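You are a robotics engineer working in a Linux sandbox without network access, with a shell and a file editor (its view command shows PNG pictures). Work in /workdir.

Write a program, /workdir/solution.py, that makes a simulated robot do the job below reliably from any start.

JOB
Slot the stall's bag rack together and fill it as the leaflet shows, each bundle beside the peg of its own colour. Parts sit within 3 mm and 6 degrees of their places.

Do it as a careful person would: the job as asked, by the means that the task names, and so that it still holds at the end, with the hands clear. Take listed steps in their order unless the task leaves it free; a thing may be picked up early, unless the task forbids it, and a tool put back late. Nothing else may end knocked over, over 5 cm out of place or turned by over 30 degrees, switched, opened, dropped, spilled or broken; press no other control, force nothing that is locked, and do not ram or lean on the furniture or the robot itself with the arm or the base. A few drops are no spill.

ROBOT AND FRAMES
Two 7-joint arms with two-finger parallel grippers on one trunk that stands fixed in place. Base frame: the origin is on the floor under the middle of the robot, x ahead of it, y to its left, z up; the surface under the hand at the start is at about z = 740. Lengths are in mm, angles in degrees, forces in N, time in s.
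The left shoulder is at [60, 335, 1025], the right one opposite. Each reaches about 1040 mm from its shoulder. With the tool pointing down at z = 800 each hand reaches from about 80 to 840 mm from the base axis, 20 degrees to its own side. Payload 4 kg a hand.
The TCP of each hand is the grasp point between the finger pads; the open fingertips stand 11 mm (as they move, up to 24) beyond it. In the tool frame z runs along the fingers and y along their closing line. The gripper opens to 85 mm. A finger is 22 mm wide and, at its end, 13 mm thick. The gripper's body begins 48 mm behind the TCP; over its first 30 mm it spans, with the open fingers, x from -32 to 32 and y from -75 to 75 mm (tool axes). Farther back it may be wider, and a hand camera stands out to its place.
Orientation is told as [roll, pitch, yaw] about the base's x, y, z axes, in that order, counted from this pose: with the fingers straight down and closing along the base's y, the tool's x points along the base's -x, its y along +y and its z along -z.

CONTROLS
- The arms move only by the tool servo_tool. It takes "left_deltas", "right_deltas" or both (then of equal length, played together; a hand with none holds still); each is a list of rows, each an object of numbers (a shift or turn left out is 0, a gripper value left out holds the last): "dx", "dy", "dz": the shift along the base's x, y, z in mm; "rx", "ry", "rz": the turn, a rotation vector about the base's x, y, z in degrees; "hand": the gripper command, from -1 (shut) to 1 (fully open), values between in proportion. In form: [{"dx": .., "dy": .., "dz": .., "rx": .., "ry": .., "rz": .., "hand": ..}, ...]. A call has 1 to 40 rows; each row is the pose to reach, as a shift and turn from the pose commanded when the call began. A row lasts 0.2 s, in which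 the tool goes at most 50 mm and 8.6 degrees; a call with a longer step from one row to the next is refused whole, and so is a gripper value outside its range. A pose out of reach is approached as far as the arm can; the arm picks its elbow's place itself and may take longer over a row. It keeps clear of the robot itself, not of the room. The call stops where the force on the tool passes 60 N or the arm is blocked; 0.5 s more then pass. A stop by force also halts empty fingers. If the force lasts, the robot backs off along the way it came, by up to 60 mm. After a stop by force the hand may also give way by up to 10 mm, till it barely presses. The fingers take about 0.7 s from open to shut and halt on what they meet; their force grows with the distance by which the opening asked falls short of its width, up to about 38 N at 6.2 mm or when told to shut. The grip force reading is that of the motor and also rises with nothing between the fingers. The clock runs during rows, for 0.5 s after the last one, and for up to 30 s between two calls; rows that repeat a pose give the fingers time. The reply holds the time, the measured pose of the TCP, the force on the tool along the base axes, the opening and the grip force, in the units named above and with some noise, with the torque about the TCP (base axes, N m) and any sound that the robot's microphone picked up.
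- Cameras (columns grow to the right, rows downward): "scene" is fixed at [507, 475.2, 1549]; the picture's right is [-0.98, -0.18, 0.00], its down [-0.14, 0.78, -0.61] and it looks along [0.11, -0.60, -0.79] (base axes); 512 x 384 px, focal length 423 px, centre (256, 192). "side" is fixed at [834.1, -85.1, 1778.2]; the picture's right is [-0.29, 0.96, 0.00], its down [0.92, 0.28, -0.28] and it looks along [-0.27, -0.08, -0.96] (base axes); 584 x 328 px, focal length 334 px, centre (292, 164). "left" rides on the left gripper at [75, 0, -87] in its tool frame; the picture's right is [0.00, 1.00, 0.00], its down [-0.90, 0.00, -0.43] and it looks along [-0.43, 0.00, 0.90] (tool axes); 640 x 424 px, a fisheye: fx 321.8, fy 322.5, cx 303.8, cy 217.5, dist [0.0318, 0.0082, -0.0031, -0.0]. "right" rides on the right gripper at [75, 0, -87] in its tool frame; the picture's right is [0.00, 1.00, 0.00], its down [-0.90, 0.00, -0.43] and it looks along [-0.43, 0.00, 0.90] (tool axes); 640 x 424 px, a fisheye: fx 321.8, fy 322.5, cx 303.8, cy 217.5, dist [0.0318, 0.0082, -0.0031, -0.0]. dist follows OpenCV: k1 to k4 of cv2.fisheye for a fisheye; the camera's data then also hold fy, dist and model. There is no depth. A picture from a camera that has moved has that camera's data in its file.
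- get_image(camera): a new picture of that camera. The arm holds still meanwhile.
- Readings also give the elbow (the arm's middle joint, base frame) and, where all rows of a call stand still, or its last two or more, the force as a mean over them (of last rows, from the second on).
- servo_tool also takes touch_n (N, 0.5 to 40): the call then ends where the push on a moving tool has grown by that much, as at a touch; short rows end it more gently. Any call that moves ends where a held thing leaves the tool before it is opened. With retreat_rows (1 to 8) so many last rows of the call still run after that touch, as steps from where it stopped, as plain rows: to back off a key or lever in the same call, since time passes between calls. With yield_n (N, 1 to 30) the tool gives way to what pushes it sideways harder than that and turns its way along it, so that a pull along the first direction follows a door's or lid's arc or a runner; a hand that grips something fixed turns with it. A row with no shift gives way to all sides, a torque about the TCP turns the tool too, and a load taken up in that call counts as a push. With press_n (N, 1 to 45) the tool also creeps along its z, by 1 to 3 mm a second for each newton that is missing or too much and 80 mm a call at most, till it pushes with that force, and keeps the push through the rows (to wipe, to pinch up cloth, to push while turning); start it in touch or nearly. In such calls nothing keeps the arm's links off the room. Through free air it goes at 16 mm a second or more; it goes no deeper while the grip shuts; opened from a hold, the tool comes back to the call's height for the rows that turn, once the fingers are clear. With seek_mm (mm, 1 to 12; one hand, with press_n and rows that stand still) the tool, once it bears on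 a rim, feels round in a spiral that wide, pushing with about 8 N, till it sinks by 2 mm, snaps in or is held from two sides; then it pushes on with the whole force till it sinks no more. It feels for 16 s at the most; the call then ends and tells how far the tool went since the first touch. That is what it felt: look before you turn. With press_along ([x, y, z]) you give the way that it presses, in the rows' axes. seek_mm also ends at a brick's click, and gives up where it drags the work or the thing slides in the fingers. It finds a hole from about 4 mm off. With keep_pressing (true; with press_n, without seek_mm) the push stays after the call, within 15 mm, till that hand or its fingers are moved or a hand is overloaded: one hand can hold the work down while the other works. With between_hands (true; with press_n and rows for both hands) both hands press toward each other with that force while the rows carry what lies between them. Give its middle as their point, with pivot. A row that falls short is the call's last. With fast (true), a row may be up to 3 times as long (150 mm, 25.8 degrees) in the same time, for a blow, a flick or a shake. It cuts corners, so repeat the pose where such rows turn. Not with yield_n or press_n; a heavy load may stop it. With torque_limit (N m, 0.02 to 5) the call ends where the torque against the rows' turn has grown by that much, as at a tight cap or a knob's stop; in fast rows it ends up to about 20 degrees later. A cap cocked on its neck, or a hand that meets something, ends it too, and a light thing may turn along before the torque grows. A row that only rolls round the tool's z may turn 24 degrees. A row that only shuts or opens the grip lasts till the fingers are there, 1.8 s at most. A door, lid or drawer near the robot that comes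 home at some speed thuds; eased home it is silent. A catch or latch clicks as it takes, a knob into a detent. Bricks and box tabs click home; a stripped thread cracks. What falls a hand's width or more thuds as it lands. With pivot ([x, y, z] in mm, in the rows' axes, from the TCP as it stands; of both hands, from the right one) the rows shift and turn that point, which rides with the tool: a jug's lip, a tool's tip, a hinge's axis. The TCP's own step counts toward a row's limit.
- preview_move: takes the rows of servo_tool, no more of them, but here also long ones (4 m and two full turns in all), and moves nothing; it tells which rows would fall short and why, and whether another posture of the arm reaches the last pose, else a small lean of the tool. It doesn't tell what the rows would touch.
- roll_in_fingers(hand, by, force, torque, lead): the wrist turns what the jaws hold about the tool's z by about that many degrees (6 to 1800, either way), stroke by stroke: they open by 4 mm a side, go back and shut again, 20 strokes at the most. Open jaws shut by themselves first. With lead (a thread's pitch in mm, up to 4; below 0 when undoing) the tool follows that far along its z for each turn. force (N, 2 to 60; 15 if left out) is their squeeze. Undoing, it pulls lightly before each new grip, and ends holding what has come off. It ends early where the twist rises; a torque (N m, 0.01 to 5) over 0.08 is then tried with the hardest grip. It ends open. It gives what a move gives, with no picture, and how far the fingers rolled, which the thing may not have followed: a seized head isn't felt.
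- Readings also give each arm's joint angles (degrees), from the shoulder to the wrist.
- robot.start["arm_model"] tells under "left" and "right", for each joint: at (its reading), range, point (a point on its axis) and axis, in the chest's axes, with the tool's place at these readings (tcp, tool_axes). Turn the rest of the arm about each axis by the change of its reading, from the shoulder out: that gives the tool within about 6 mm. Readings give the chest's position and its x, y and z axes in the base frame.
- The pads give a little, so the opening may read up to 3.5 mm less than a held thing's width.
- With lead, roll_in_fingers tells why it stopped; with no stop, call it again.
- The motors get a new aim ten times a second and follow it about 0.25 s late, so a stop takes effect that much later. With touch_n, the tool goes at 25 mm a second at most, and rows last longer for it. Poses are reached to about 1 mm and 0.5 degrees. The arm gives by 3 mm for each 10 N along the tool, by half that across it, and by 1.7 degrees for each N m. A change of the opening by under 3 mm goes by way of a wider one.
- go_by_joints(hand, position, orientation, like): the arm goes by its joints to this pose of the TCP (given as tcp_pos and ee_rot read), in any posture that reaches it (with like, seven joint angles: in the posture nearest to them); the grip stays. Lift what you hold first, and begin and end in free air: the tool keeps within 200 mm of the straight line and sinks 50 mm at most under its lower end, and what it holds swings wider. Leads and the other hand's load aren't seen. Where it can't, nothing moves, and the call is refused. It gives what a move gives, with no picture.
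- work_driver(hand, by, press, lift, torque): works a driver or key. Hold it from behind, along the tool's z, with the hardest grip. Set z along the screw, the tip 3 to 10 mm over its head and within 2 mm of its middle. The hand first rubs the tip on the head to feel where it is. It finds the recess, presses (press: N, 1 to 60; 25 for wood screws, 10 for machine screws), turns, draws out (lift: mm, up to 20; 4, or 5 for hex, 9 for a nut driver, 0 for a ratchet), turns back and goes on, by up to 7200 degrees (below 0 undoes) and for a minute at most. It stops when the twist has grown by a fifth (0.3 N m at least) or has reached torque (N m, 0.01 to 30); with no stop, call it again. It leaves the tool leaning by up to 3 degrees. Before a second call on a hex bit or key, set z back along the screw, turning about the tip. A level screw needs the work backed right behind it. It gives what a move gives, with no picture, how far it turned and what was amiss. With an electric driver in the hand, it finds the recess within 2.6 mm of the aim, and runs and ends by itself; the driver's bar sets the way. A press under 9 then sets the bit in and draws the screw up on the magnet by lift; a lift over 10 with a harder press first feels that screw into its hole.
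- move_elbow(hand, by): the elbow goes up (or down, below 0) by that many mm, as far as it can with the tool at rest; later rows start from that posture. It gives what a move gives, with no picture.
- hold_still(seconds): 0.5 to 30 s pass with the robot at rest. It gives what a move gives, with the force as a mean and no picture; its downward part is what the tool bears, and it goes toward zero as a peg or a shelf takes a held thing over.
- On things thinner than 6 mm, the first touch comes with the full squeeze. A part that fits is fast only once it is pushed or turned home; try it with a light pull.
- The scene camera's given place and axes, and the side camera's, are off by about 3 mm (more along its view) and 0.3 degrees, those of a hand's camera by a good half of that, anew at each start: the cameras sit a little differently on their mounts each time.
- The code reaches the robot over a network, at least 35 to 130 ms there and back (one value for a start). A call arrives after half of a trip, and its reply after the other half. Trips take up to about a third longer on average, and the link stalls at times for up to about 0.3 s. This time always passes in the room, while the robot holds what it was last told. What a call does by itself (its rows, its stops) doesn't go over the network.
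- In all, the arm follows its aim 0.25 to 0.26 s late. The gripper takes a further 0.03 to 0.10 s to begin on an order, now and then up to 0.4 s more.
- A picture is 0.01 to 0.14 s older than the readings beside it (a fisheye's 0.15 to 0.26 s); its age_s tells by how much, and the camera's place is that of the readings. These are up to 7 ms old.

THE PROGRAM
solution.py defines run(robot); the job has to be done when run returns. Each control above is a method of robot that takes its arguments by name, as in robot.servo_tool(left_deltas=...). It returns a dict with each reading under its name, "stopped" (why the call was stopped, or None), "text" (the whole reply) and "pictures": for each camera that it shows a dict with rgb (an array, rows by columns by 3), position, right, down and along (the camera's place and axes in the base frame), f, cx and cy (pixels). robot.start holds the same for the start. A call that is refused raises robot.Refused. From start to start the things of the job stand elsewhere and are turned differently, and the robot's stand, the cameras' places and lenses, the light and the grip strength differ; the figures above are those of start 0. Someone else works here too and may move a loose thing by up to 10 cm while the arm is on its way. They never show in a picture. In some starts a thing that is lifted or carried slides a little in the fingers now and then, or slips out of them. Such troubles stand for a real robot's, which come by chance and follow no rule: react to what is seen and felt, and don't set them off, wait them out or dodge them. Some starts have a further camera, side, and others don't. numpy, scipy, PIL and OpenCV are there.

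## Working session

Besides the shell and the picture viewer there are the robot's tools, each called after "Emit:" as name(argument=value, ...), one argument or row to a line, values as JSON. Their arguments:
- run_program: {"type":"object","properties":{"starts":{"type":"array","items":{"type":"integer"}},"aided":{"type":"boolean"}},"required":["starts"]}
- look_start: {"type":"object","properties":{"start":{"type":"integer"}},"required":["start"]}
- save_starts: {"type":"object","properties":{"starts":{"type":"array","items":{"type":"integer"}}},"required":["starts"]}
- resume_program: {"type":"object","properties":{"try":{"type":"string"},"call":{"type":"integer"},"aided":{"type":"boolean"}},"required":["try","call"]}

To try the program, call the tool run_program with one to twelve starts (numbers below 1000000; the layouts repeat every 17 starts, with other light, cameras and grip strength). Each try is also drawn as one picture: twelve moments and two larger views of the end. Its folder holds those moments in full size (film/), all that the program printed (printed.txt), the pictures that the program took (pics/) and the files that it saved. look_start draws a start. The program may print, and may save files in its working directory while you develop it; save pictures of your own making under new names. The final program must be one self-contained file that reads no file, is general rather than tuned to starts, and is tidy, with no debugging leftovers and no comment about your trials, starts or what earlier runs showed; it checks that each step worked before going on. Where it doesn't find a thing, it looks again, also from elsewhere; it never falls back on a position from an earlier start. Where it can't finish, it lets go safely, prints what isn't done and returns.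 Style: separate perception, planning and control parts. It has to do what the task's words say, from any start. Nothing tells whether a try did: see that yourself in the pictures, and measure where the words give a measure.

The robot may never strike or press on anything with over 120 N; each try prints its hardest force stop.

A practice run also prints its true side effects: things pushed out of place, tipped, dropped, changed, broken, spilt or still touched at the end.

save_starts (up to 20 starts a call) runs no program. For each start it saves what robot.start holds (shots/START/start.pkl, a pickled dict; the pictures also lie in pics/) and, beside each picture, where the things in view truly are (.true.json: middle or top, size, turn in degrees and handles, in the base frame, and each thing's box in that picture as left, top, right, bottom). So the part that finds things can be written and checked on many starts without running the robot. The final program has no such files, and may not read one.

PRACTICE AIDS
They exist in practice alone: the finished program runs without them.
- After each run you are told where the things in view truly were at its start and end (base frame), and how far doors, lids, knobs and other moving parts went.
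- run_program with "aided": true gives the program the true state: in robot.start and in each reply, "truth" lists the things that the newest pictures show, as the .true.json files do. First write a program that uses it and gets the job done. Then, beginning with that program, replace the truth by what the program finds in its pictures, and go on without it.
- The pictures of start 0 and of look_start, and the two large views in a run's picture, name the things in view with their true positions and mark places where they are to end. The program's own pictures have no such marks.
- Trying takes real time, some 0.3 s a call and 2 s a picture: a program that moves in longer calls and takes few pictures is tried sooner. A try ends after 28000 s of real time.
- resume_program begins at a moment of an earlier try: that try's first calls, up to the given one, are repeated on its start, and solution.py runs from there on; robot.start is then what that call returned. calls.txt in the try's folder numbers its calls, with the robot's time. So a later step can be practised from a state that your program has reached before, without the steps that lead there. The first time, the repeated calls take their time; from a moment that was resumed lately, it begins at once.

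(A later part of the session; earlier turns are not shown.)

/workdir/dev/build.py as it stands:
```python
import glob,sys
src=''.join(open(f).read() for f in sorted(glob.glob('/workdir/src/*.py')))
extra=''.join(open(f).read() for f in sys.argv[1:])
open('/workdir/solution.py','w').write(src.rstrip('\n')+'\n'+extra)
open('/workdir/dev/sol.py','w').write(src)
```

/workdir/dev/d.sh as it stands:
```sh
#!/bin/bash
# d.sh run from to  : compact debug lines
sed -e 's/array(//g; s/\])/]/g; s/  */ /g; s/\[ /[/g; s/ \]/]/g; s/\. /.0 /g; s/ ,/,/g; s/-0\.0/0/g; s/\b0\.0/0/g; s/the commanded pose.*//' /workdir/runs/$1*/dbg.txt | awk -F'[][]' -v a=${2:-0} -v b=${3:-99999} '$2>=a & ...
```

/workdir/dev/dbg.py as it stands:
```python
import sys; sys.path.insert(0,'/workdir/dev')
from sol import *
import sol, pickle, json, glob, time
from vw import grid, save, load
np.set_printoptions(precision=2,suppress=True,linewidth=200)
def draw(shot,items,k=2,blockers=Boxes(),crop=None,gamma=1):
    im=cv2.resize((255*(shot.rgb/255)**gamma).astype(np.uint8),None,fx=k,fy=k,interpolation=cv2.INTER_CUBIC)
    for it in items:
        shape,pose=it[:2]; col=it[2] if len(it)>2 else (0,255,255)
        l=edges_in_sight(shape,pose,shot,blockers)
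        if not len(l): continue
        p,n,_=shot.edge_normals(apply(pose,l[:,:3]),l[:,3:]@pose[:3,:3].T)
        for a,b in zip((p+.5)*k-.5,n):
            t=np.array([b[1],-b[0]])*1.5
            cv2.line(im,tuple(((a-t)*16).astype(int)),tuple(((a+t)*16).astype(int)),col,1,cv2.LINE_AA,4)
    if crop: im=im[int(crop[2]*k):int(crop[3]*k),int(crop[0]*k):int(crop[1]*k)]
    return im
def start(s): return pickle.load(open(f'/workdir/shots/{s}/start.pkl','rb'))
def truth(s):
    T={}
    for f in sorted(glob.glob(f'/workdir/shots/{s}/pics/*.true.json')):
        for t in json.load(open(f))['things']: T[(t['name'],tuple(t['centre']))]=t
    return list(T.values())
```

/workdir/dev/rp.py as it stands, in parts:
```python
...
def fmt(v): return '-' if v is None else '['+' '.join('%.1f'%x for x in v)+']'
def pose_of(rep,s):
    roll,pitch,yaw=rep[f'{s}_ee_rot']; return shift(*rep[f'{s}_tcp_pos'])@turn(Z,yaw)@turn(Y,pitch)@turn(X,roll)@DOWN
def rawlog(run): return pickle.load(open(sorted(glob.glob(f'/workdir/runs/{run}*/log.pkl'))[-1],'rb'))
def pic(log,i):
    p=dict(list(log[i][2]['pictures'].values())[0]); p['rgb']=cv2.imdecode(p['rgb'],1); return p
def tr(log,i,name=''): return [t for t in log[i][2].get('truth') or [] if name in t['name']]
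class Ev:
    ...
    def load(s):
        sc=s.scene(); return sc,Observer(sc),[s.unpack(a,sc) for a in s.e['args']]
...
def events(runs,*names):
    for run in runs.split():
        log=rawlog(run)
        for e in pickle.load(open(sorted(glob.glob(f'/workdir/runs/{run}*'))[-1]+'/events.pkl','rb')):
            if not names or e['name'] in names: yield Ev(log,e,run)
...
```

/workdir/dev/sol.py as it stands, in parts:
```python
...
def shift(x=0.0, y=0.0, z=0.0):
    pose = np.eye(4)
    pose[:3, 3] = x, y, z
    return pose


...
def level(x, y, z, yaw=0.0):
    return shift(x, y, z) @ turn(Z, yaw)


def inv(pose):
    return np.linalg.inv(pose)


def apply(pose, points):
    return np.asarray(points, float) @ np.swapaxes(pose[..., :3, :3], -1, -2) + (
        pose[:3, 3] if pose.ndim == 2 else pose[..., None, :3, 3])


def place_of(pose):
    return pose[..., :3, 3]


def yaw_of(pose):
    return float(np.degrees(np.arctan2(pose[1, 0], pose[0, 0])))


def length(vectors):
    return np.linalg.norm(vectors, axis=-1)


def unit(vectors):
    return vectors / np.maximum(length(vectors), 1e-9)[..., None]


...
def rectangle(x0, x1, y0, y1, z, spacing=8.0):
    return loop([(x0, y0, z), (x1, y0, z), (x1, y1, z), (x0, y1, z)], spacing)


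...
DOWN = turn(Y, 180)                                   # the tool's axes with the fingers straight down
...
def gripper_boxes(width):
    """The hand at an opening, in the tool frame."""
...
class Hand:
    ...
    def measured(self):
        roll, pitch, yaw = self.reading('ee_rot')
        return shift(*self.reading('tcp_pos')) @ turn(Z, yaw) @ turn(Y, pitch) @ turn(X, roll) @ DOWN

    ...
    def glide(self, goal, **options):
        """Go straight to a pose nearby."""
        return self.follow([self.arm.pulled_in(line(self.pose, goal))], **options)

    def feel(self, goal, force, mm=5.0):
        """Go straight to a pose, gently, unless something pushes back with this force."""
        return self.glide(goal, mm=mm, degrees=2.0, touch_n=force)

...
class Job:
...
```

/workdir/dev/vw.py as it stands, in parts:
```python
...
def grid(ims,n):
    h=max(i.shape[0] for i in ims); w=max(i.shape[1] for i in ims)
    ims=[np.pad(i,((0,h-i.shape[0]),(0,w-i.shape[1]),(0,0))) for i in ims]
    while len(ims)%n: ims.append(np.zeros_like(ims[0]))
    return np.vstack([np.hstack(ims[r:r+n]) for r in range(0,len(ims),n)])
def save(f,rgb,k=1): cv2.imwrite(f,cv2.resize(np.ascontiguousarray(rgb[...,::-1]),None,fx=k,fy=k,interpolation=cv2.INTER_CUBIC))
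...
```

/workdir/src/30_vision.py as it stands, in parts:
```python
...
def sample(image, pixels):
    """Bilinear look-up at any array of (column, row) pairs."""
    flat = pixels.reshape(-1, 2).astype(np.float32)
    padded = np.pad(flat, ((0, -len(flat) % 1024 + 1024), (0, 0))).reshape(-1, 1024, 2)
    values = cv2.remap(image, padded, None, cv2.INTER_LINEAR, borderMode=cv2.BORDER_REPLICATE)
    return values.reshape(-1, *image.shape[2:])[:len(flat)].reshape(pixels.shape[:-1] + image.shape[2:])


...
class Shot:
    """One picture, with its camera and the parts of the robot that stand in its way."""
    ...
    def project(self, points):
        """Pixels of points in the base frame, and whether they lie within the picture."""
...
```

```bash
cd /workdir/dev && ./d.sh 011_start24 60 175 | grep -v "register\|in hand\|change" | head -40; echo; ./d.sh 011_start21 | head -12; ls ../runs/011_start19; tail -3 ../runs/011_start19/calls.txt | cut -c1-200; cat ../runs/011_start19/printed.txt | tail; free -m; cat /sys/fs/cgroup/memory.max /sys/fs/cgroup/memory.events 2>/dev/null
```

```text
[63] short -0.3 [-1.2 -0.9 -0.3]
[65] home True [-0.1 0.4 0.3 0 0 -0.1]
[69] verify purple peg 0.81 111 [0.6 0.7 0.8 1.3 0.3 -0.]
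[69] MOVE purple peg right rack [-60.0 132.0 10.] 13 drop 0 t 156.4
[72] confirm purple peg (0.92, 48, [0.2, 2.3, 1.3, 0.1, -0.2, 0.])
[75] confirm purple peg (1.0, 35, [0.3, -0.6, -0.2, 0, -0.1, -0.])
[90] short -0.1 [0.8 0.6 -0.1]
[92] home True [-0.1 0.3 -0.7 0.1 0 0.3]
[96] verify purple peg 1.0 45 [-0.1 0 -0.9 -0.3 0 0.]
[96] MOVE purple peg right bar [-130.0 0 10.] 4 drop 0 t 200.9
[99] confirm purple peg (0.92, 37, [1.4, 0.7, -0.1, 0, 0, 0.])
[102] confirm purple peg (0.92, 26, [1.7, 0.2, -0.1, 0, 0, 0.])
[120] short 12.4 [0.6 0.7 12.4]
[121] servo right [-0.1 -0.3 13.5 -0.2 -0.7 0.1] [0.3 0.2 0.6] stopped in row 3 (right hand): it sank and bears again, or is held from two sides; the com
[121] sought -1.0 [-0.4 -0.5 -1.]
[121] short -1.0 [-0.4 -0.5 -1.]
[123] home False [0.9 -2.3 -1.3 0.3 -0.7 0.1]
[128] verify purple peg 1.0 53 [0.1 -1.2 -1.3 0.1 -0.3 0.]
[128] MOVE side left rack [88.0 0 20.] 5 drop 0 t 252.9
[130] confirm side (0.97, 101, [-1.0, 0.3, 0, -0.7, 0.1, 0.1])
[133] confirm side (0.96, 72, [1.6, -1.4, -0.2, -1.1, 0, -0.4])
[136] servo left [0.6 -1.6 -6.1 -0.1 0.1 -0.1] [0 1.4 10.1] 
[137] servo left [-0.7 2.1 6.1 0.3 -0.1 0.1] [0.1 0.5 -0.1] 
[137] Setback: the side is stuck
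[137] MOVE away side stand
[147] short -0.5 [-0.6 -0.4 -0.5]
[149] home True [-0.1 0.5 -0.6 -0.2 0 0.1]
[154] verify side 0.79 214 [0.1 0.3 -1.2 0.9 -0.1 -0.1]
[154] MOVE side left rack [88.0 0 20.] 5 drop 0 t 292.8
[156] confirm side (0.86, 100, [-0.2, -5.9, -0.2, -0.6, 0, -0.2])
[159] confirm side (0.99, 71, [-0.1, -1.0, -0.2, -1.5, 0, 0.2])
[159] Setback: the side has moved
[159] MOVE side left rack [88.0 0 20.] 5 drop 0 t 299.1
[161] confirm side (0.97, 78, [-0.6, 0.1, -0.1, -0.7, 0, -0.1])
[164] confirm side (0.92, 60, [-0.2, -1.5, 0, -1.2, 0, -0.1])
[167] servo left [-0.4 1.3 -6.5 0 0 -0.2] [-6.2 2.0 14.3] 
[168] servo left [-0.7 -1.9 7.1 0 0.1 -0.] [-0.5 -0.8 -1.2] 
[168] Setback: the side is stuck
[168] MOVE away side stand

[23] missing [] ['table', 'rack', 'leaflet', 'bar', 'stand']
[23] MOVE green peg right rack [0 30.0 10.] 10 drop 0 t 49.5
[26] confirm green peg (0.81, 53, [0.1, -1.1, -1.1, 1.3, 0, 0.])
[29] confirm green peg (0.88, 50, [0.2, 0.1, -0.5, -0.3, 0, 0.])
[38] register [(1.0, 167, [-0.6, 2.5, 0.5, -0.1]), (0.94, 200, [-1.0, 0.6, -1.5, -0.1])]
[38] in hand green peg 54 (0.48, [-0.4, 0.2, -0.]) (0.61, [-1.1, -0.2, 7.2]) 
[38] change [2.7 -0.5 -0.2 0 0 0.1]
[41] register [(0.99, 159, [-0.7, -1.2, -0.5, -0.]), (0.94, 195, [-0.5, -2.0, -1.9, -0.])]
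[41] in hand green peg 52 (0.52, [-0.1, 0, 0.]) (0.72, [-0.4, 0, 6.1]) SLID
[41] change [0.4 -0.7 1.5 0 -6.1 0.]
[44] register [(1.0, 156, [0.4, 0.2, 0.4, -0.1]), (0.95, 190, [0.3, -0.8, -1.5, -0.])]
[44] in hand green peg 52 (0.65, [0.1, 0.1, 0.]) (0.69, [0, 0, 0.4]) 
calls.txt
dbg.txt
film
film.png
pics
printed.txt
solution.py
21 49.2 s get_image
22 51.6 s servo_tool
23 51.7 s get_image
               total        used        free      shared  buff/cache   available
Mem:            3991         356        3384          13         476        3635
Swap:              0           0           0
```

```bash
cd /workdir/dev && dmesg 2>/dev/null | tail -3; cat > s3.py <<'E'
from rp import *
run,s,a,b=sys.argv[1],sys.argv[2],int(sys.argv[3]),int(sys.argv[4]); name=sys.argv[5] if len(sys.argv)>5 else ''
log=rawlog(run)
for j in range(a,b+1):
    n,k,rep=log[j]
    if n!='servo_tool': continue
    T=pose_of(rep,s); ts=sorted(tr(log,j,name),key=lambda t:length(t['centre']-place_of(T)))[:3]
    rows=k.get(s+'_deltas')
    print(j,len(rows or []),rows and fmt([rows[-1][a] for a in ('dx','dy','dz')]),rows and round((rows[-1].get('hand',-2)+1)*42.5),fmt(place_of(T)),fmt(rep[s+'_ee_rot']),'w',rep[s+'_width'],rep[s+'_grip_force'],rep[s+'_wrist_force'],[(t['name'][-4:],*map(int,t['centre']),t['tilt']) for t in ts],(rep['stopped'] or '')[30:70])
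E
python3 s3.py 011_start24 left 131 138;  python3 s3.py 011_start24 left 162 168; ./d.sh 011_start21 | grep -n "servo\|Setback\|MOVE" | head -12; ./d.sh 011_start26 | grep -n "servo\|Setback\|MOVE" | head -12
```

```text
131 3 [-0.5 -1.2 -3.0] -42 [559.3 199.7 880.2] [-0.6 0.0 90.5] w 30.2 0.0 [-0.6, -0.3, -0.6] [('side', 560, 225, 780, 0), ('side', 600, 225, 780, 0), ('wall', 520, 225, 778, 0)] 
132 12 [0.2 -0.1 -43.2] -42 [561.7 198.5 837.4] [-0.6 0.0 90.4] w 30.2 0.1 [-0.1, 0.5, 0.1] [('side', 560, 225, 780, 0), ('side', 600, 225, 780, 0), ('wall', 520, 225, 778, 0)] 
134 3 [0.5 1.8 -3.0] -42 [561.8 200.2 834.0] [-1.8 0.1 89.8] w 30.2 0.0 [-1.1, -0.1, -0.2] [('side', 560, 225, 780, 0), ('side', 600, 225, 780, 0), ('wall', 520, 225, 778, 0)] 
135 10 [-0.1 0.2 -32.4] -42 [560.5 201.2 802.1] [-1.8 0.1 89.8] w 30.2 0.0 [0.7, -0.1, 0.1] [('side', 560, 225, 780, 0), ('side', 600, 225, 780, 0), ('wall', 520, 225, 778, 0)] 
136 2 [0.0 0.0 0.0] 0 [562.4 200.5 807.8] [-1.6 0.2 90.0] w 8.0 44.1 [0.0, 1.4, 10.1] [('side', 562, 225, 781, 2), ('side', 597, 225, 780, 8), ('wall', 522, 225, 778, 3)] 
137 8 [0.0 -0.0 24.0] -42 [560.5 201.2 825.6] [-1.9 0.1 89.9] w 5.8 43.8 [0.1, 0.5, -0.1] [('side', 562, 225, 799, 2), ('side', 600, 225, 780, 0), ('wall', 522, 225, 778, 3)] 
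138 4 [0.3 -1.3 46.5] -42 [560.7 200.1 873.4] [-0.1 -0.2 89.9] w 5.8 43.7 [-0.8, 1.1, -1.0] [('side', 561, 224, 846, 0), ('side', 600, 225, 780, 0), ('wall', 522, 225, 778, 3)] 
162 3 [-0.4 -0.3 -3.0] -42 [560.9 201.6 879.6] [-0.6 10.4 89.9] w 29.7 0.0 [-0.9, -0.2, 0.3] [('side', 561, 224, 780, 0), ('side', 603, 225, 780, 6), ('wall', 522, 225, 778, 3)] 
163 12 [-0.1 0.1 -43.3] -42 [560.4 201.4 837.3] [-0.7 10.1 89.9] w 29.7 0.0 [-0.1, -0.6, 0.1] [('side', 561, 224, 780, 0), ('wall', 522, 225, 778, 3), ('side', 603, 225, 780, 6)] 
165 3 [1.0 -0.1 -3.0] -42 [561.4 201.8 834.8] [-1.9 10.1 89.7] w 29.7 0.1 [-0.2, -0.2, -0.2] [('side', 561, 224, 780, 0), ('side', 603, 225, 780, 6), ('wall', 522, 225, 778, 3)] 
166 10 [0.0 -0.0 -32.3] -42 [561.2 202.3 801.9] [-2.0 10.1 89.7] w 29.7 0.9 [-0.7, -0.3, 3.1] [('side', 561, 224, 780, 0), ('side', 602, 222, 779, 5), ('wall', 522, 225, 778, 3)] 
167 2 [0.0 0.0 0.0] 0 [559.9 203.3 808.0] [-1.9 10.0 89.8] w 6.5 44.3 [-6.2, 2.0, 14.3] [('side', 561, 225, 781, 0), ('side', 597, 220, 780, 8), ('wall', 522, 225, 778, 6)] 
168 8 [0.0 0.0 24.0] -42 [562.0 202.8 824.9] [-1.9 10.1 89.8] w 5.9 43.5 [-0.5, -0.8, -1.2] [('side', 563, 224, 797, 2), ('side', 597, 220, 780, 6), ('wall', 523, 225, 778, 6)] 
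2:[23] MOVE green peg right rack [0 30.0 10.] 10 drop 0 t 49.5
14:[46] servo right [-2.0 -0.3 -11.4 -0.2 -0.1 0.2] [1.1 0 1.3] stopped in row 6 (right hand): the force on the tool changed by as much as was asked; the 
21:[52] MOVE green peg left rack [60.0 132.0 10.] 14 drop 0 t 149.5
22:[53] servo right [-0.4 -2.4 -2.9 0 0.5 -0.3] [1.2 -0.3 0.5] 
23:[56] servo left [-2.9 10.2 -3.6 1.7 2.2 -13.9] [-0.1 -1.2 -0.8] 
24:[56] Setback: the left hand fell short
25:[56] MOVE green peg right rack [60.0 132.0 10.] 14 drop 0 t 165.0
26:[59] servo right [0.3 -3.8 1.9 0.2 -0.4 0.2] [0.7 -0.7 0.] 
35:[79] servo right [10.0 0.6 -7.9 0.1 0 -0.] [-1.0 0.4 -0.5] stopped in row 10 (right hand): the force on the tool changed by as much as was asked; the
42:[85] MOVE green peg right bar [-130.0 0 10.] 4 drop 0 t 218.0
51:[104] servo right [2.8 0.6 -11.6 0.2 0.1 0.2] [-0.1 -0.9 0.8] stopped in row 10 (right hand): the force on the tool changed by as much as was asked; the
56:[107] servo right [2.6 -0.1 -14.8 0 0 0.] [-0.3 0.3 1.] stopped in row 4 (right hand): the force on the tool changed by as much as was asked; the 
2:[23] MOVE side left rack [88.0 0 20.] 4 drop 0 t 50.0
5:[31] servo left [-1.1 4.1 -5.2 0.3 0.1 0.1] [8.7 -0.1 3.2] 
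7:[33] servo left [1.4 -5.0 3.9 -0.5 -0.3 -0.4] [0.9 -0.8 0.1] 
8:[33] Setback: the fingers missed the side
9:[34] servo left [-0.1 2.1 2.5 0.1 0 -0.] [0.6 -0.5 -0.4] 
11:[58] MOVE side left rack [88.0 0 20.] 5 drop 0 t 142.8
14:[65] servo left [0 0.8 -5.8 -0.9 -0.2 -0.1] [-0.5 -0.1 1.] stopped in row 9 (left hand): the force on the tool changed by as much as was asked; the c
15:[66] Setback: the fingers met something on their way to the side
16:[80] servo right [-2.7 -2.0 1.0 0 -0.1 -0.1] [-0.2 0.2 0.1] 
18:[91] MOVE side left rack [88.0 0 20.] 5 drop 0 t 222.8
21:[99] servo left [-0.4 -0.9 -1.6 0.7 -0.1 -0.5] [0.6 0 1.1] stopped in row 10 (left hand): the force on the tool changed by as much as was asked; the 
22:[100] servo left [0.4 -2.2 -3.8 -0.1 0 0.3] [-2.9 1.2 5.6] 
```

```bash
cd /workdir/dev && cat > g7.py <<'E'
from rp import *
ims=[]; cands=[]
for run in ('010_start5','010_start3','010_start12','010_start13'):
  log=rawlog(run)
  for ev in events(run,'in_hand'):
    sc,ob,args=ev.load() if len(ev.e['args'][3][1])==2 else (None,)*3
    if not sc: continue
    T=args[1]; sh=args[3][1]; e=apply(inv(T),sh.eye); d=unit(e-[0,0,-25])
    if sh.project(apply(T,[[0,0,-60]]))[1][0]: cands.append((abs(d[0]),run,ev.i,args[0].shape.name,T,sh._i,sh.pose,log[ev.i-2][2]))
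cands.sort(key=lambda c:-c[0]); seen=set()
for c in cands:
    _,run,i,name,T,idx,pose,rep=c
    if (name,run) in seen or len(ims)>=4: continue
    seen.add((name,run)); log=rawlog(run); sh=Shot(pic(log,idx[0]),pose=pose); s='left' if idx[1]=='right' else 'right'
    w=rep[s+'_width']; e=apply(inv(T),sh.eye); print(run,i,name,round(c[0],2),w,e.round())
    k=4; y=np.arange(-80,80,1/k); z=np.arange(-90,40,1/k); x=12*np.sign(e[0])
    pts=apply(T,np.stack(np.broadcast_arrays(x,y[None],z[:,None]),-1))
    im=(255*(sample(sh.rgb,sh.project(pts)[0])/255)**.45).clip(0,255).astype(np.uint8).copy()
    b=gripper_boxes(w)
    for p,h in list(zip(b.poses,b.halves))[:10]:
        c0=place_of(p)-h; c1=place_of(p)+h
        cv2.rectangle(im,(int((c0[1]+80)*k),int((c0[2]+90)*k)),(int((c1[1]+80)*k),int((c1[2]+90)*k)),(0,255,255),1)
    ims.append(im)
save('../v/a.png',grid(ims,2))
E
python3 g7.py
```

```text
010_start5 362 post 0.99 16.2 [281. -47. -17.]
010_start3 845 sign 0.99 4.3 [273. -47. -28.]
010_start5 548 bundle 0.98 34.2 [272.   6. -83.]
010_start12 69 peg 0.97 18.6 [352.   7.  56.]
```

View /workdir/v/a.png

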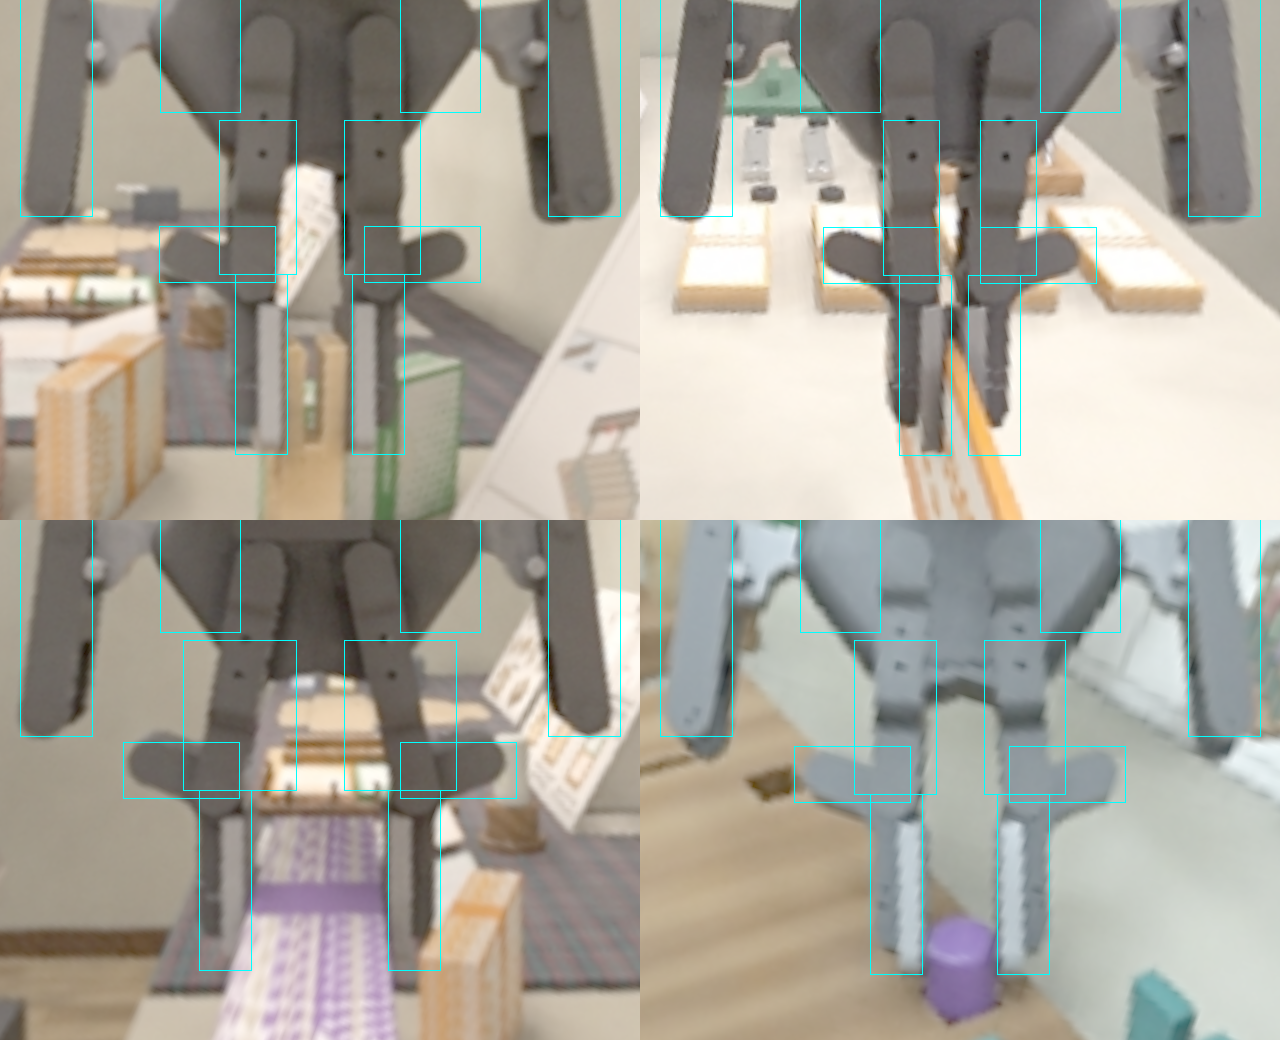

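```bash
cd /workdir && cat > solution.py <<'E'
def run(robot):
    print([k for k in robot.start])
    def show(tag,r):
        ts=sorted([t for t in r.get('truth') or [] if abs(t['centre'][1]-225)<20 and 470<t['centre'][0]<660],key=lambda t:t['centre'][0])
        print(tag,r['left_tcp_pos'],r['left_width'],r['left_grip_force'],r['left_wrist_force'],[(*map(int,t['centre'][::2]),t['tilt']) for t in ts])
    robot.get_image(camera='left')
    for w in (26,22,18,14,10,6,2,30):
        show(w,robot.servo_tool(left_deltas=[{'hand':w/42.5-1}]*2))
    show('fast',robot.servo_tool(left_deltas=[{'hand':-1}]*2))
    robot.get_image(camera='left')
    show('open',robot.servo_tool(left_deltas=[{'hand':30/42.5-1}]*2))
    for k in range(3):
        show('up3',robot.servo_tool(left_deltas=[{'dz':3}]*2))
        show('fast',robot.servo_tool(left_deltas=[{'hand':-1}]*2))
        show('open',robot.servo_tool(left_deltas=[{'hand':30/42.5-1}]*2))
E
```

```text
(no output)
```

Emit:
resume_program(
  try="011_start24",
  call=135,
  aided=true,
)

```text
start 24: the program ran to its end; ended at 297 s after 21 calls; force stops 0; side effects: none; picture: runs/012_start24/film.png
truly, at the start (base frame, mm): rack base middle [528.0, -44.0, 751.0], turned -94.0 degrees; cross wall middle [360.0, 225.0, 778.0], turned -90.0 degrees; cross wall middle [400.0, 225.0, 778.0], turned -90.0 degrees; cross wall middle [440.0, 225.0, 778.0], turned -90.0 degrees; cross wall middle [480.0, 225.0, 778.0], turned -90.0 degrees; cross wall middle [520.0, 225.0, 778.0], turned -90.0 degrees; slotted side middle [560.0, 225.0, 780.0], turned -90.0 degrees; slotted side middle [600.0, 225.0, 780.0], turned -90.0 degrees; stall sign middle [642.0, 225.0, 781.0], turned -90.0 degrees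; sign post middle [571.0, -220.0, 816.0], turned -90.0 degrees; sign post middle [623.0, -220.0, 816.0], turned -90.0 degrees; orange bag bundle middle [545.0, -396.0, 791.0], turned -77.0 degrees; orange marker peg middle [415.0, -220.0, 763.0], turned -90.0 degrees; purple bag bundle middle [397.0, -395.0, 791.0], turned -90.0 degrees; purple marker peg middle [504.0, -267.0, 749.0], turned -169.0 degrees; green bag bundle middle [677.0, -345.0, 791.0], turned 78.0 degrees
truly, at the end (base frame, mm): rack base middle [528.0, -44.0, 751.0], turned -94.0 degrees; cross wall middle [360.0, 225.0, 778.0], turned -90.0 degrees; cross wall middle [400.0, 225.0, 778.0], turned -90.0 degrees; cross wall middle [440.0, 225.0, 778.0], turned -90.0 degrees; cross wall middle [480.0, 225.0, 778.0], turned -90.0 degrees; cross wall middle [522.0, 225.0, 778.0], turned -90.0 degrees; slotted side middle [561.0, 224.0, 780.0], turned -90.0 degrees; slotted side middle [601.0, 223.0, 780.0], turned -90.0 degrees; stall sign middle [642.0, 225.0, 781.0], turned -90.0 degrees; sign post middle [571.0, -220.0, 816.0], turned -90.0 degrees; sign post middle [623.0, -220.0, 816.0], turned -90.0 degrees; orange bag bundle middle [545.0, -396.0, 791.0], turned -77.0 degrees; orange marker peg middle [415.0, -220.0, 763.0], turned -90.0 degrees; purple bag bundle middle [397.0, -395.0, 791.0], turned -90.0 degrees; purple marker peg middle [362.0, -219.0, 763.0], turned 159.0 degrees; green bag bundle middle [677.0, -345.0, 791.0], turned 78.0 degrees
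 'chest position', 'chest axes', 'truth', 'pictures', 'arm_model']
26 [561.3, 201.8, 801.5] 26.0 0.1 [0.1, -0.2, -0.1] [(480, 778, 0), (522, 778, 5), (560, 780, 0), (599, 780, 2), (642, 781, 3)]
22 [561.3, 201.8, 801.5] 21.8 0.1 [0.0, 0.0, 0.3] [(480, 778, 0), (522, 778, 6), (560, 780, 0), (597, 780, 6), (642, 781, 3)]
18 [561.4, 202.1, 801.1] 19.0 4.2 [-1.9, -0.6, 0.7] [(480, 778, 0), (523, 778, 7), (560, 780, 0), (597, 780, 7), (642, 781, 3)]
14 [559.4, 200.4, 801.2] 17.0 15.1 [-4.3, 2.2, 2.5] [(480, 778, 0), (523, 778, 7), (562, 780, 4), (596, 780, 8), (642, 781, 3)]
10 [563.5, 200.5, 806.3] 10.2 6.5 [0.1, 0.4, 7.6] [(480, 778, 0), (518, 778, 4), (562, 781, 4), (597, 780, 7), (642, 781, 3)]
6 [563.7, 200.5, 806.4] 10.2 24.2 [0.7, 0.6, 6.8] [(480, 778, 0), (518, 778, 4), (562, 781, 5), (597, 780, 7), (642, 781, 3)]
2 [563.8, 200.5, 806.5] 10.2 23.1 [0.9, 0.6, 8.8] [(480, 778, 0), (518, 778, 4), (562, 781, 5), (597, 780, 7), (642, 781, 3)]
30 [563.7, 200.6, 806.3] 30.0 0.1 [-0.6, 0.4, 0.5] [(480, 778, 0), (518, 778, 4), (563, 780, 6), (600, 780, 0), (642, 781, 3)]
fast [561.2, 201.5, 810.5] 6.3 44.0 [-4.2, 1.4, 6.2] [(480, 778, 0), (518, 778, 4), (561, 781, 1), (596, 780, 9), (642, 781, 3)]
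open [560.8, 202.1, 810.0] 30.3 0.0 [0.2, -0.4, 0.8] [(480, 778, 0), (518, 778, 4), (560, 780, 0), (597, 780, 6), (642, 781, 3)]
up3 [561.5, 201.1, 804.2] 30.3 0.2 [-0.1, -0.7, -0.5] [(480, 778, 0), (518, 778, 4), (560, 780, 0), (597, 780, 6), (642, 781, 3)]
fast [562.2, 202.3, 808.2] 7.8 44.6 [1.6, 0.6, 4.8] [(480, 778, 0), (522, 778, 4), (562, 781, 2), (597, 780, 8), (642, 781, 3)]
open [561.5, 201.1, 810.1] 29.9 0.1 [-0.3, 0.5, 0.5] [(480, 778, 0), (522, 778, 4), (561, 780, 0), (597, 780, 6), (642, 781, 3)]
up3 [561.2, 201.5, 806.1] 29.9 0.1 [0.2, 0.7, 1.1] [(480, 778, 0), (522, 778, 4), (561, 780, 0), (597, 780, 6), (642, 781, 3)]
fast [559.0, 201.4, 808.1] 6.0 43.7 [-4.0, 1.1, 4.2] [(480, 778, 0), (522, 778, 4), (560, 781, 1), (598, 780, 5), (642, 781, 3)]
open [558.9, 201.4, 808.0] 30.1 0.0 [0.6, -0.4, 0.5] [(480, 778, 0), (522, 778, 4), (561, 780, 0), (597, 780, 6), (642, 781, 3)]
up3 [560.5, 201.8, 810.5] 30.1 0.0 [-0.1, -0.2, 0.5] [(480, 778, 0), (522, 778, 4), (561, 780, 0), (597, 780, 6), (642, 781, 3)]
fast [559.7, 202.0, 810.5] 6.0 43.4 [-2.9, -0.6, 0.7] [(480, 778, 0), (522, 778, 4), (560, 780, 1), (597, 780, 6), (642, 781, 3)]
open [560.9, 201.6, 809.8] 29.9 0.1 [-0.1, 0.8, 0.3] [(480, 778, 0), (522, 778, 4), (561, 780, 0), (601, 780, 0), (642, 781, 3)]
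```

```bash
cd /workdir && dev/d.sh 010_start5 40 56 | grep "verify\|MOVE"; python3 dev/s3.py 010_start5 right 49 52 side; python3 dev/s3.py 010_start5 left 49 52 side | tail -1; python3 dev/build.py; cat >> solution.py <<'E'

def run(robot):
    job=Job(robot); h=job.right
    t=min([t for t in robot.start['truth'] if 'side' in t['name']],key=lambda t:t['centre'][1]); S=level(*t['centre'][:2],816,t['yaw']%180 if t['yaw']%180<90 else t['yaw']%180-180)
    job.left.glide(shift(0,120,60)@job.left.pose)
    yaw=yaw_of(inv(S)@h.pose@DOWN); yaw=round(yaw/180)*180; print(t,yaw)
    def probe(pose,w):
        h.glide(shift(z=60)@pose,opening=w); h.feel(shift(z=10)@pose,2.0,5.0) and h.feel(shift(z=-26)@pose,2.0,2.5)
        z=h.measured()[2,3]-816; h.glide(shift(z=60)@pose); return round(z,1)
    h.glide(shift(z=40)@h.pose)
    globals()['print']=lambda *a,**k:None
    import builtins
    for w in (6,30,70):
        builtins.print(w,[(d,probe(S@level(0,w/2+d+3,0,yaw)@DOWN,w)) for d in (15,20,25,30,35,40,45,50,56,64)])
    sg=1 if yaw==0 else -1
    for w in (30,):
        h.glide(S@level(0,0,90,yaw+sg*90)@DOWN)
        builtins.print('x',w,[(d,probe(S@level(-114-w/2-15,d+3*np.sign(d),0,yaw+sg*90)@DOWN,w)) for d in (-20,-15,-10,-5,5,10,15,20)])
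E
```

```text
[51] verify 0.83 212 [0.6 0.1 -0.4 0 0.3 -0.]
[51] MOVE side left rack [-88.0 0 20.] 0 drop 0 t 127.8
49 0 None None [379.7 -250.9 952.2] [-36.7 -19.1 166.1] w 85.3 0.1 [0.2, 0.3, 1.2] [('side', 411, -55, 782, 0), ('side', 550, 275, 780, 0)] 
52 0 None None [379.8 -250.8 952.2] [-36.7 -19.1 166.1] w 85.3 0.0 [-0.3, 0.1, 0.1] [('side', 411, -55, 782, 0), ('side', 550, 275, 780, 0)] 
52 18 [111.5 306.2 23.0] 30 [549.4 249.5 881.8] [-0.1 -0.2 89.9] w 30.0 0.0 [0.0, 0.4, 0.0] [('side', 550, 275, 780, 0), ('side', 411, -55, 782, 0)] 
```

```bash
cd /workdir; ls; wc -l src/*.py; ls dev runs | head -100; tail -60 solution.py
```

```text
dev
pics
runs
shots
solution.py
src
start0
tt.py
v
    17 src/00_head.py
   143 src/10_geom.py
   181 src/20_shapes.py
   222 src/30_vision.py
   281 src/35_find.py
   130 src/40_scene.py
   150 src/45_observe.py
   105 src/50_reach.py
   334 src/55_plan.py
   111 src/60_control.py
   273 src/70_job.py
  1947 total
dev:
arm_model0.txt
b1.py
b2.py
ba.py
ba2.py
ba3.py
build.py
d.sh
d1.py
d2.py
dbg.py
e1.py
e2.py
e3.py
e4.py
e5.py
f1.py
f2.py
f3.py
f4.py
g1.py
g2.py
g3.py
g4.py
g5.py
g6.py
g7.py
lay0.pkl
lay1.pkl
lay10.pkl
lay11.pkl
lay12.pkl
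lay13.pkl
lay14.pkl
lay15.pkl
lay16.pkl
lay2.pkl
lay3.pkl
lay4.pkl
lay5.pkl
lay6.pkl
lay7.pkl
lay8.pkl
lay9.pkl
lib0.py
mkev.py
mkset.py
moved.py
n.py
o1.py
o2.py
o3.py
o4.py
o5.py
o6.py
p1.py
rp.py
run_survey.py
s2.py
s3.py
slides.py
sol.py
sol_010.py
sv.py
t1.py
t2.py
t3.py
t4.py
vw.py
wrap.py

runs:
002_start0
003_start0
004_start0
005_start1
005_start2
006_start0
006_start3
006_start4
006_start5
006_start6
006_start7
006_start8
006_start9
007_start10
007_start11
007_start12
007_start13
007_start14
007_start15
007_start16
008_start0
009_start0
009_start12
009_start5
010_start0
010_start12
010_start13
        """Work through the leaflet's steps from the present state."""
        for hand in self.hands:
            if hand.part:
                self.put_away(hand, regrip)
        for _ in range(4 * len(self.scene.parts)):
            if not self.scene.due():
                return
            move = self.planner.next_move()
            if move is None:
                raise Lost(f'no way was found to bring the {self.scene.due()[0]} into the rack')
            hand = self.hand_of(move.arm)
            print('MOVE', move.part, hand.side, move.target.frame, place_of(move.target.local).round(), round(move.cost), 'drop', move.put.drop, 't', self.left.readings['t'])  # DBG
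            self.planner.tried(move)
            self.pick(hand, move)
            self.put(hand, move.target, move.put)

    def do(self):
        self.survey(self.first_look())
        setback = None
        for _ in range(self.MOST_SETBACKS):
            try:
                if isinstance(setback, Lost):
                    self.survey()
                    if lost := [str(p) for p in self.scene.parts if not p.place and not p.held]:  # DBG
                        print('STOP missing', lost); break  # DBG
                self.carry_on(regrip=not isinstance(setback, Lost))
                break
            except Setback as error:
                if 'no way was' in str(error) and str(error) == str(setback): break  # DBG
                setback = error
                print('Setback:', setback)
        for hand in self.hands:
            if not hand.part:
                self.travel(hand, hand.arm.parked(), 85.0)
        print('Not done:', [str(part) for part in self.scene.parts if not part.seat])


def run(robot):
    try:
        Job(robot).do()
    except Setback as setback:
        print('Not done:', setback)

def run(robot):
    job=Job(robot); h=job.right
    t=min([t for t in robot.start['truth'] if 'side' in t['name']],key=lambda t:t['centre'][1]); S=level(*t['centre'][:2],816,t['yaw']%180 if t['yaw']%180<90 else t['yaw']%180-180)
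    job.left.glide(shift(0,120,60)@job.left.pose)
    yaw=yaw_of(inv(S)@h.pose@DOWN); yaw=round(yaw/180)*180; print(t,yaw)
    def probe(pose,w):
        h.glide(shift(z=60)@pose,opening=w); h.feel(shift(z=10)@pose,2.0,5.0) and h.feel(shift(z=-26)@pose,2.0,2.5)
        z=h.measured()[2,3]-816; h.glide(shift(z=60)@pose); return round(z,1)
    h.glide(shift(z=40)@h.pose)
    globals()['print']=lambda *a,**k:None
    import builtins
    for w in (6,30,70):
        builtins.print(w,[(d,probe(S@level(0,w/2+d+3,0,yaw)@DOWN,w)) for d in (15,20,25,30,35,40,45,50,56,64)])
    sg=1 if yaw==0 else -1
    for w in (30,):
        h.glide(S@level(0,0,90,yaw+sg*90)@DOWN)
        builtins.print('x',w,[(d,probe(S@level(-114-w/2-15,d+3*np.sign(d),0,yaw+sg*90)@DOWN,w)) for d in (-20,-15,-10,-5,5,10,15,20)])
```

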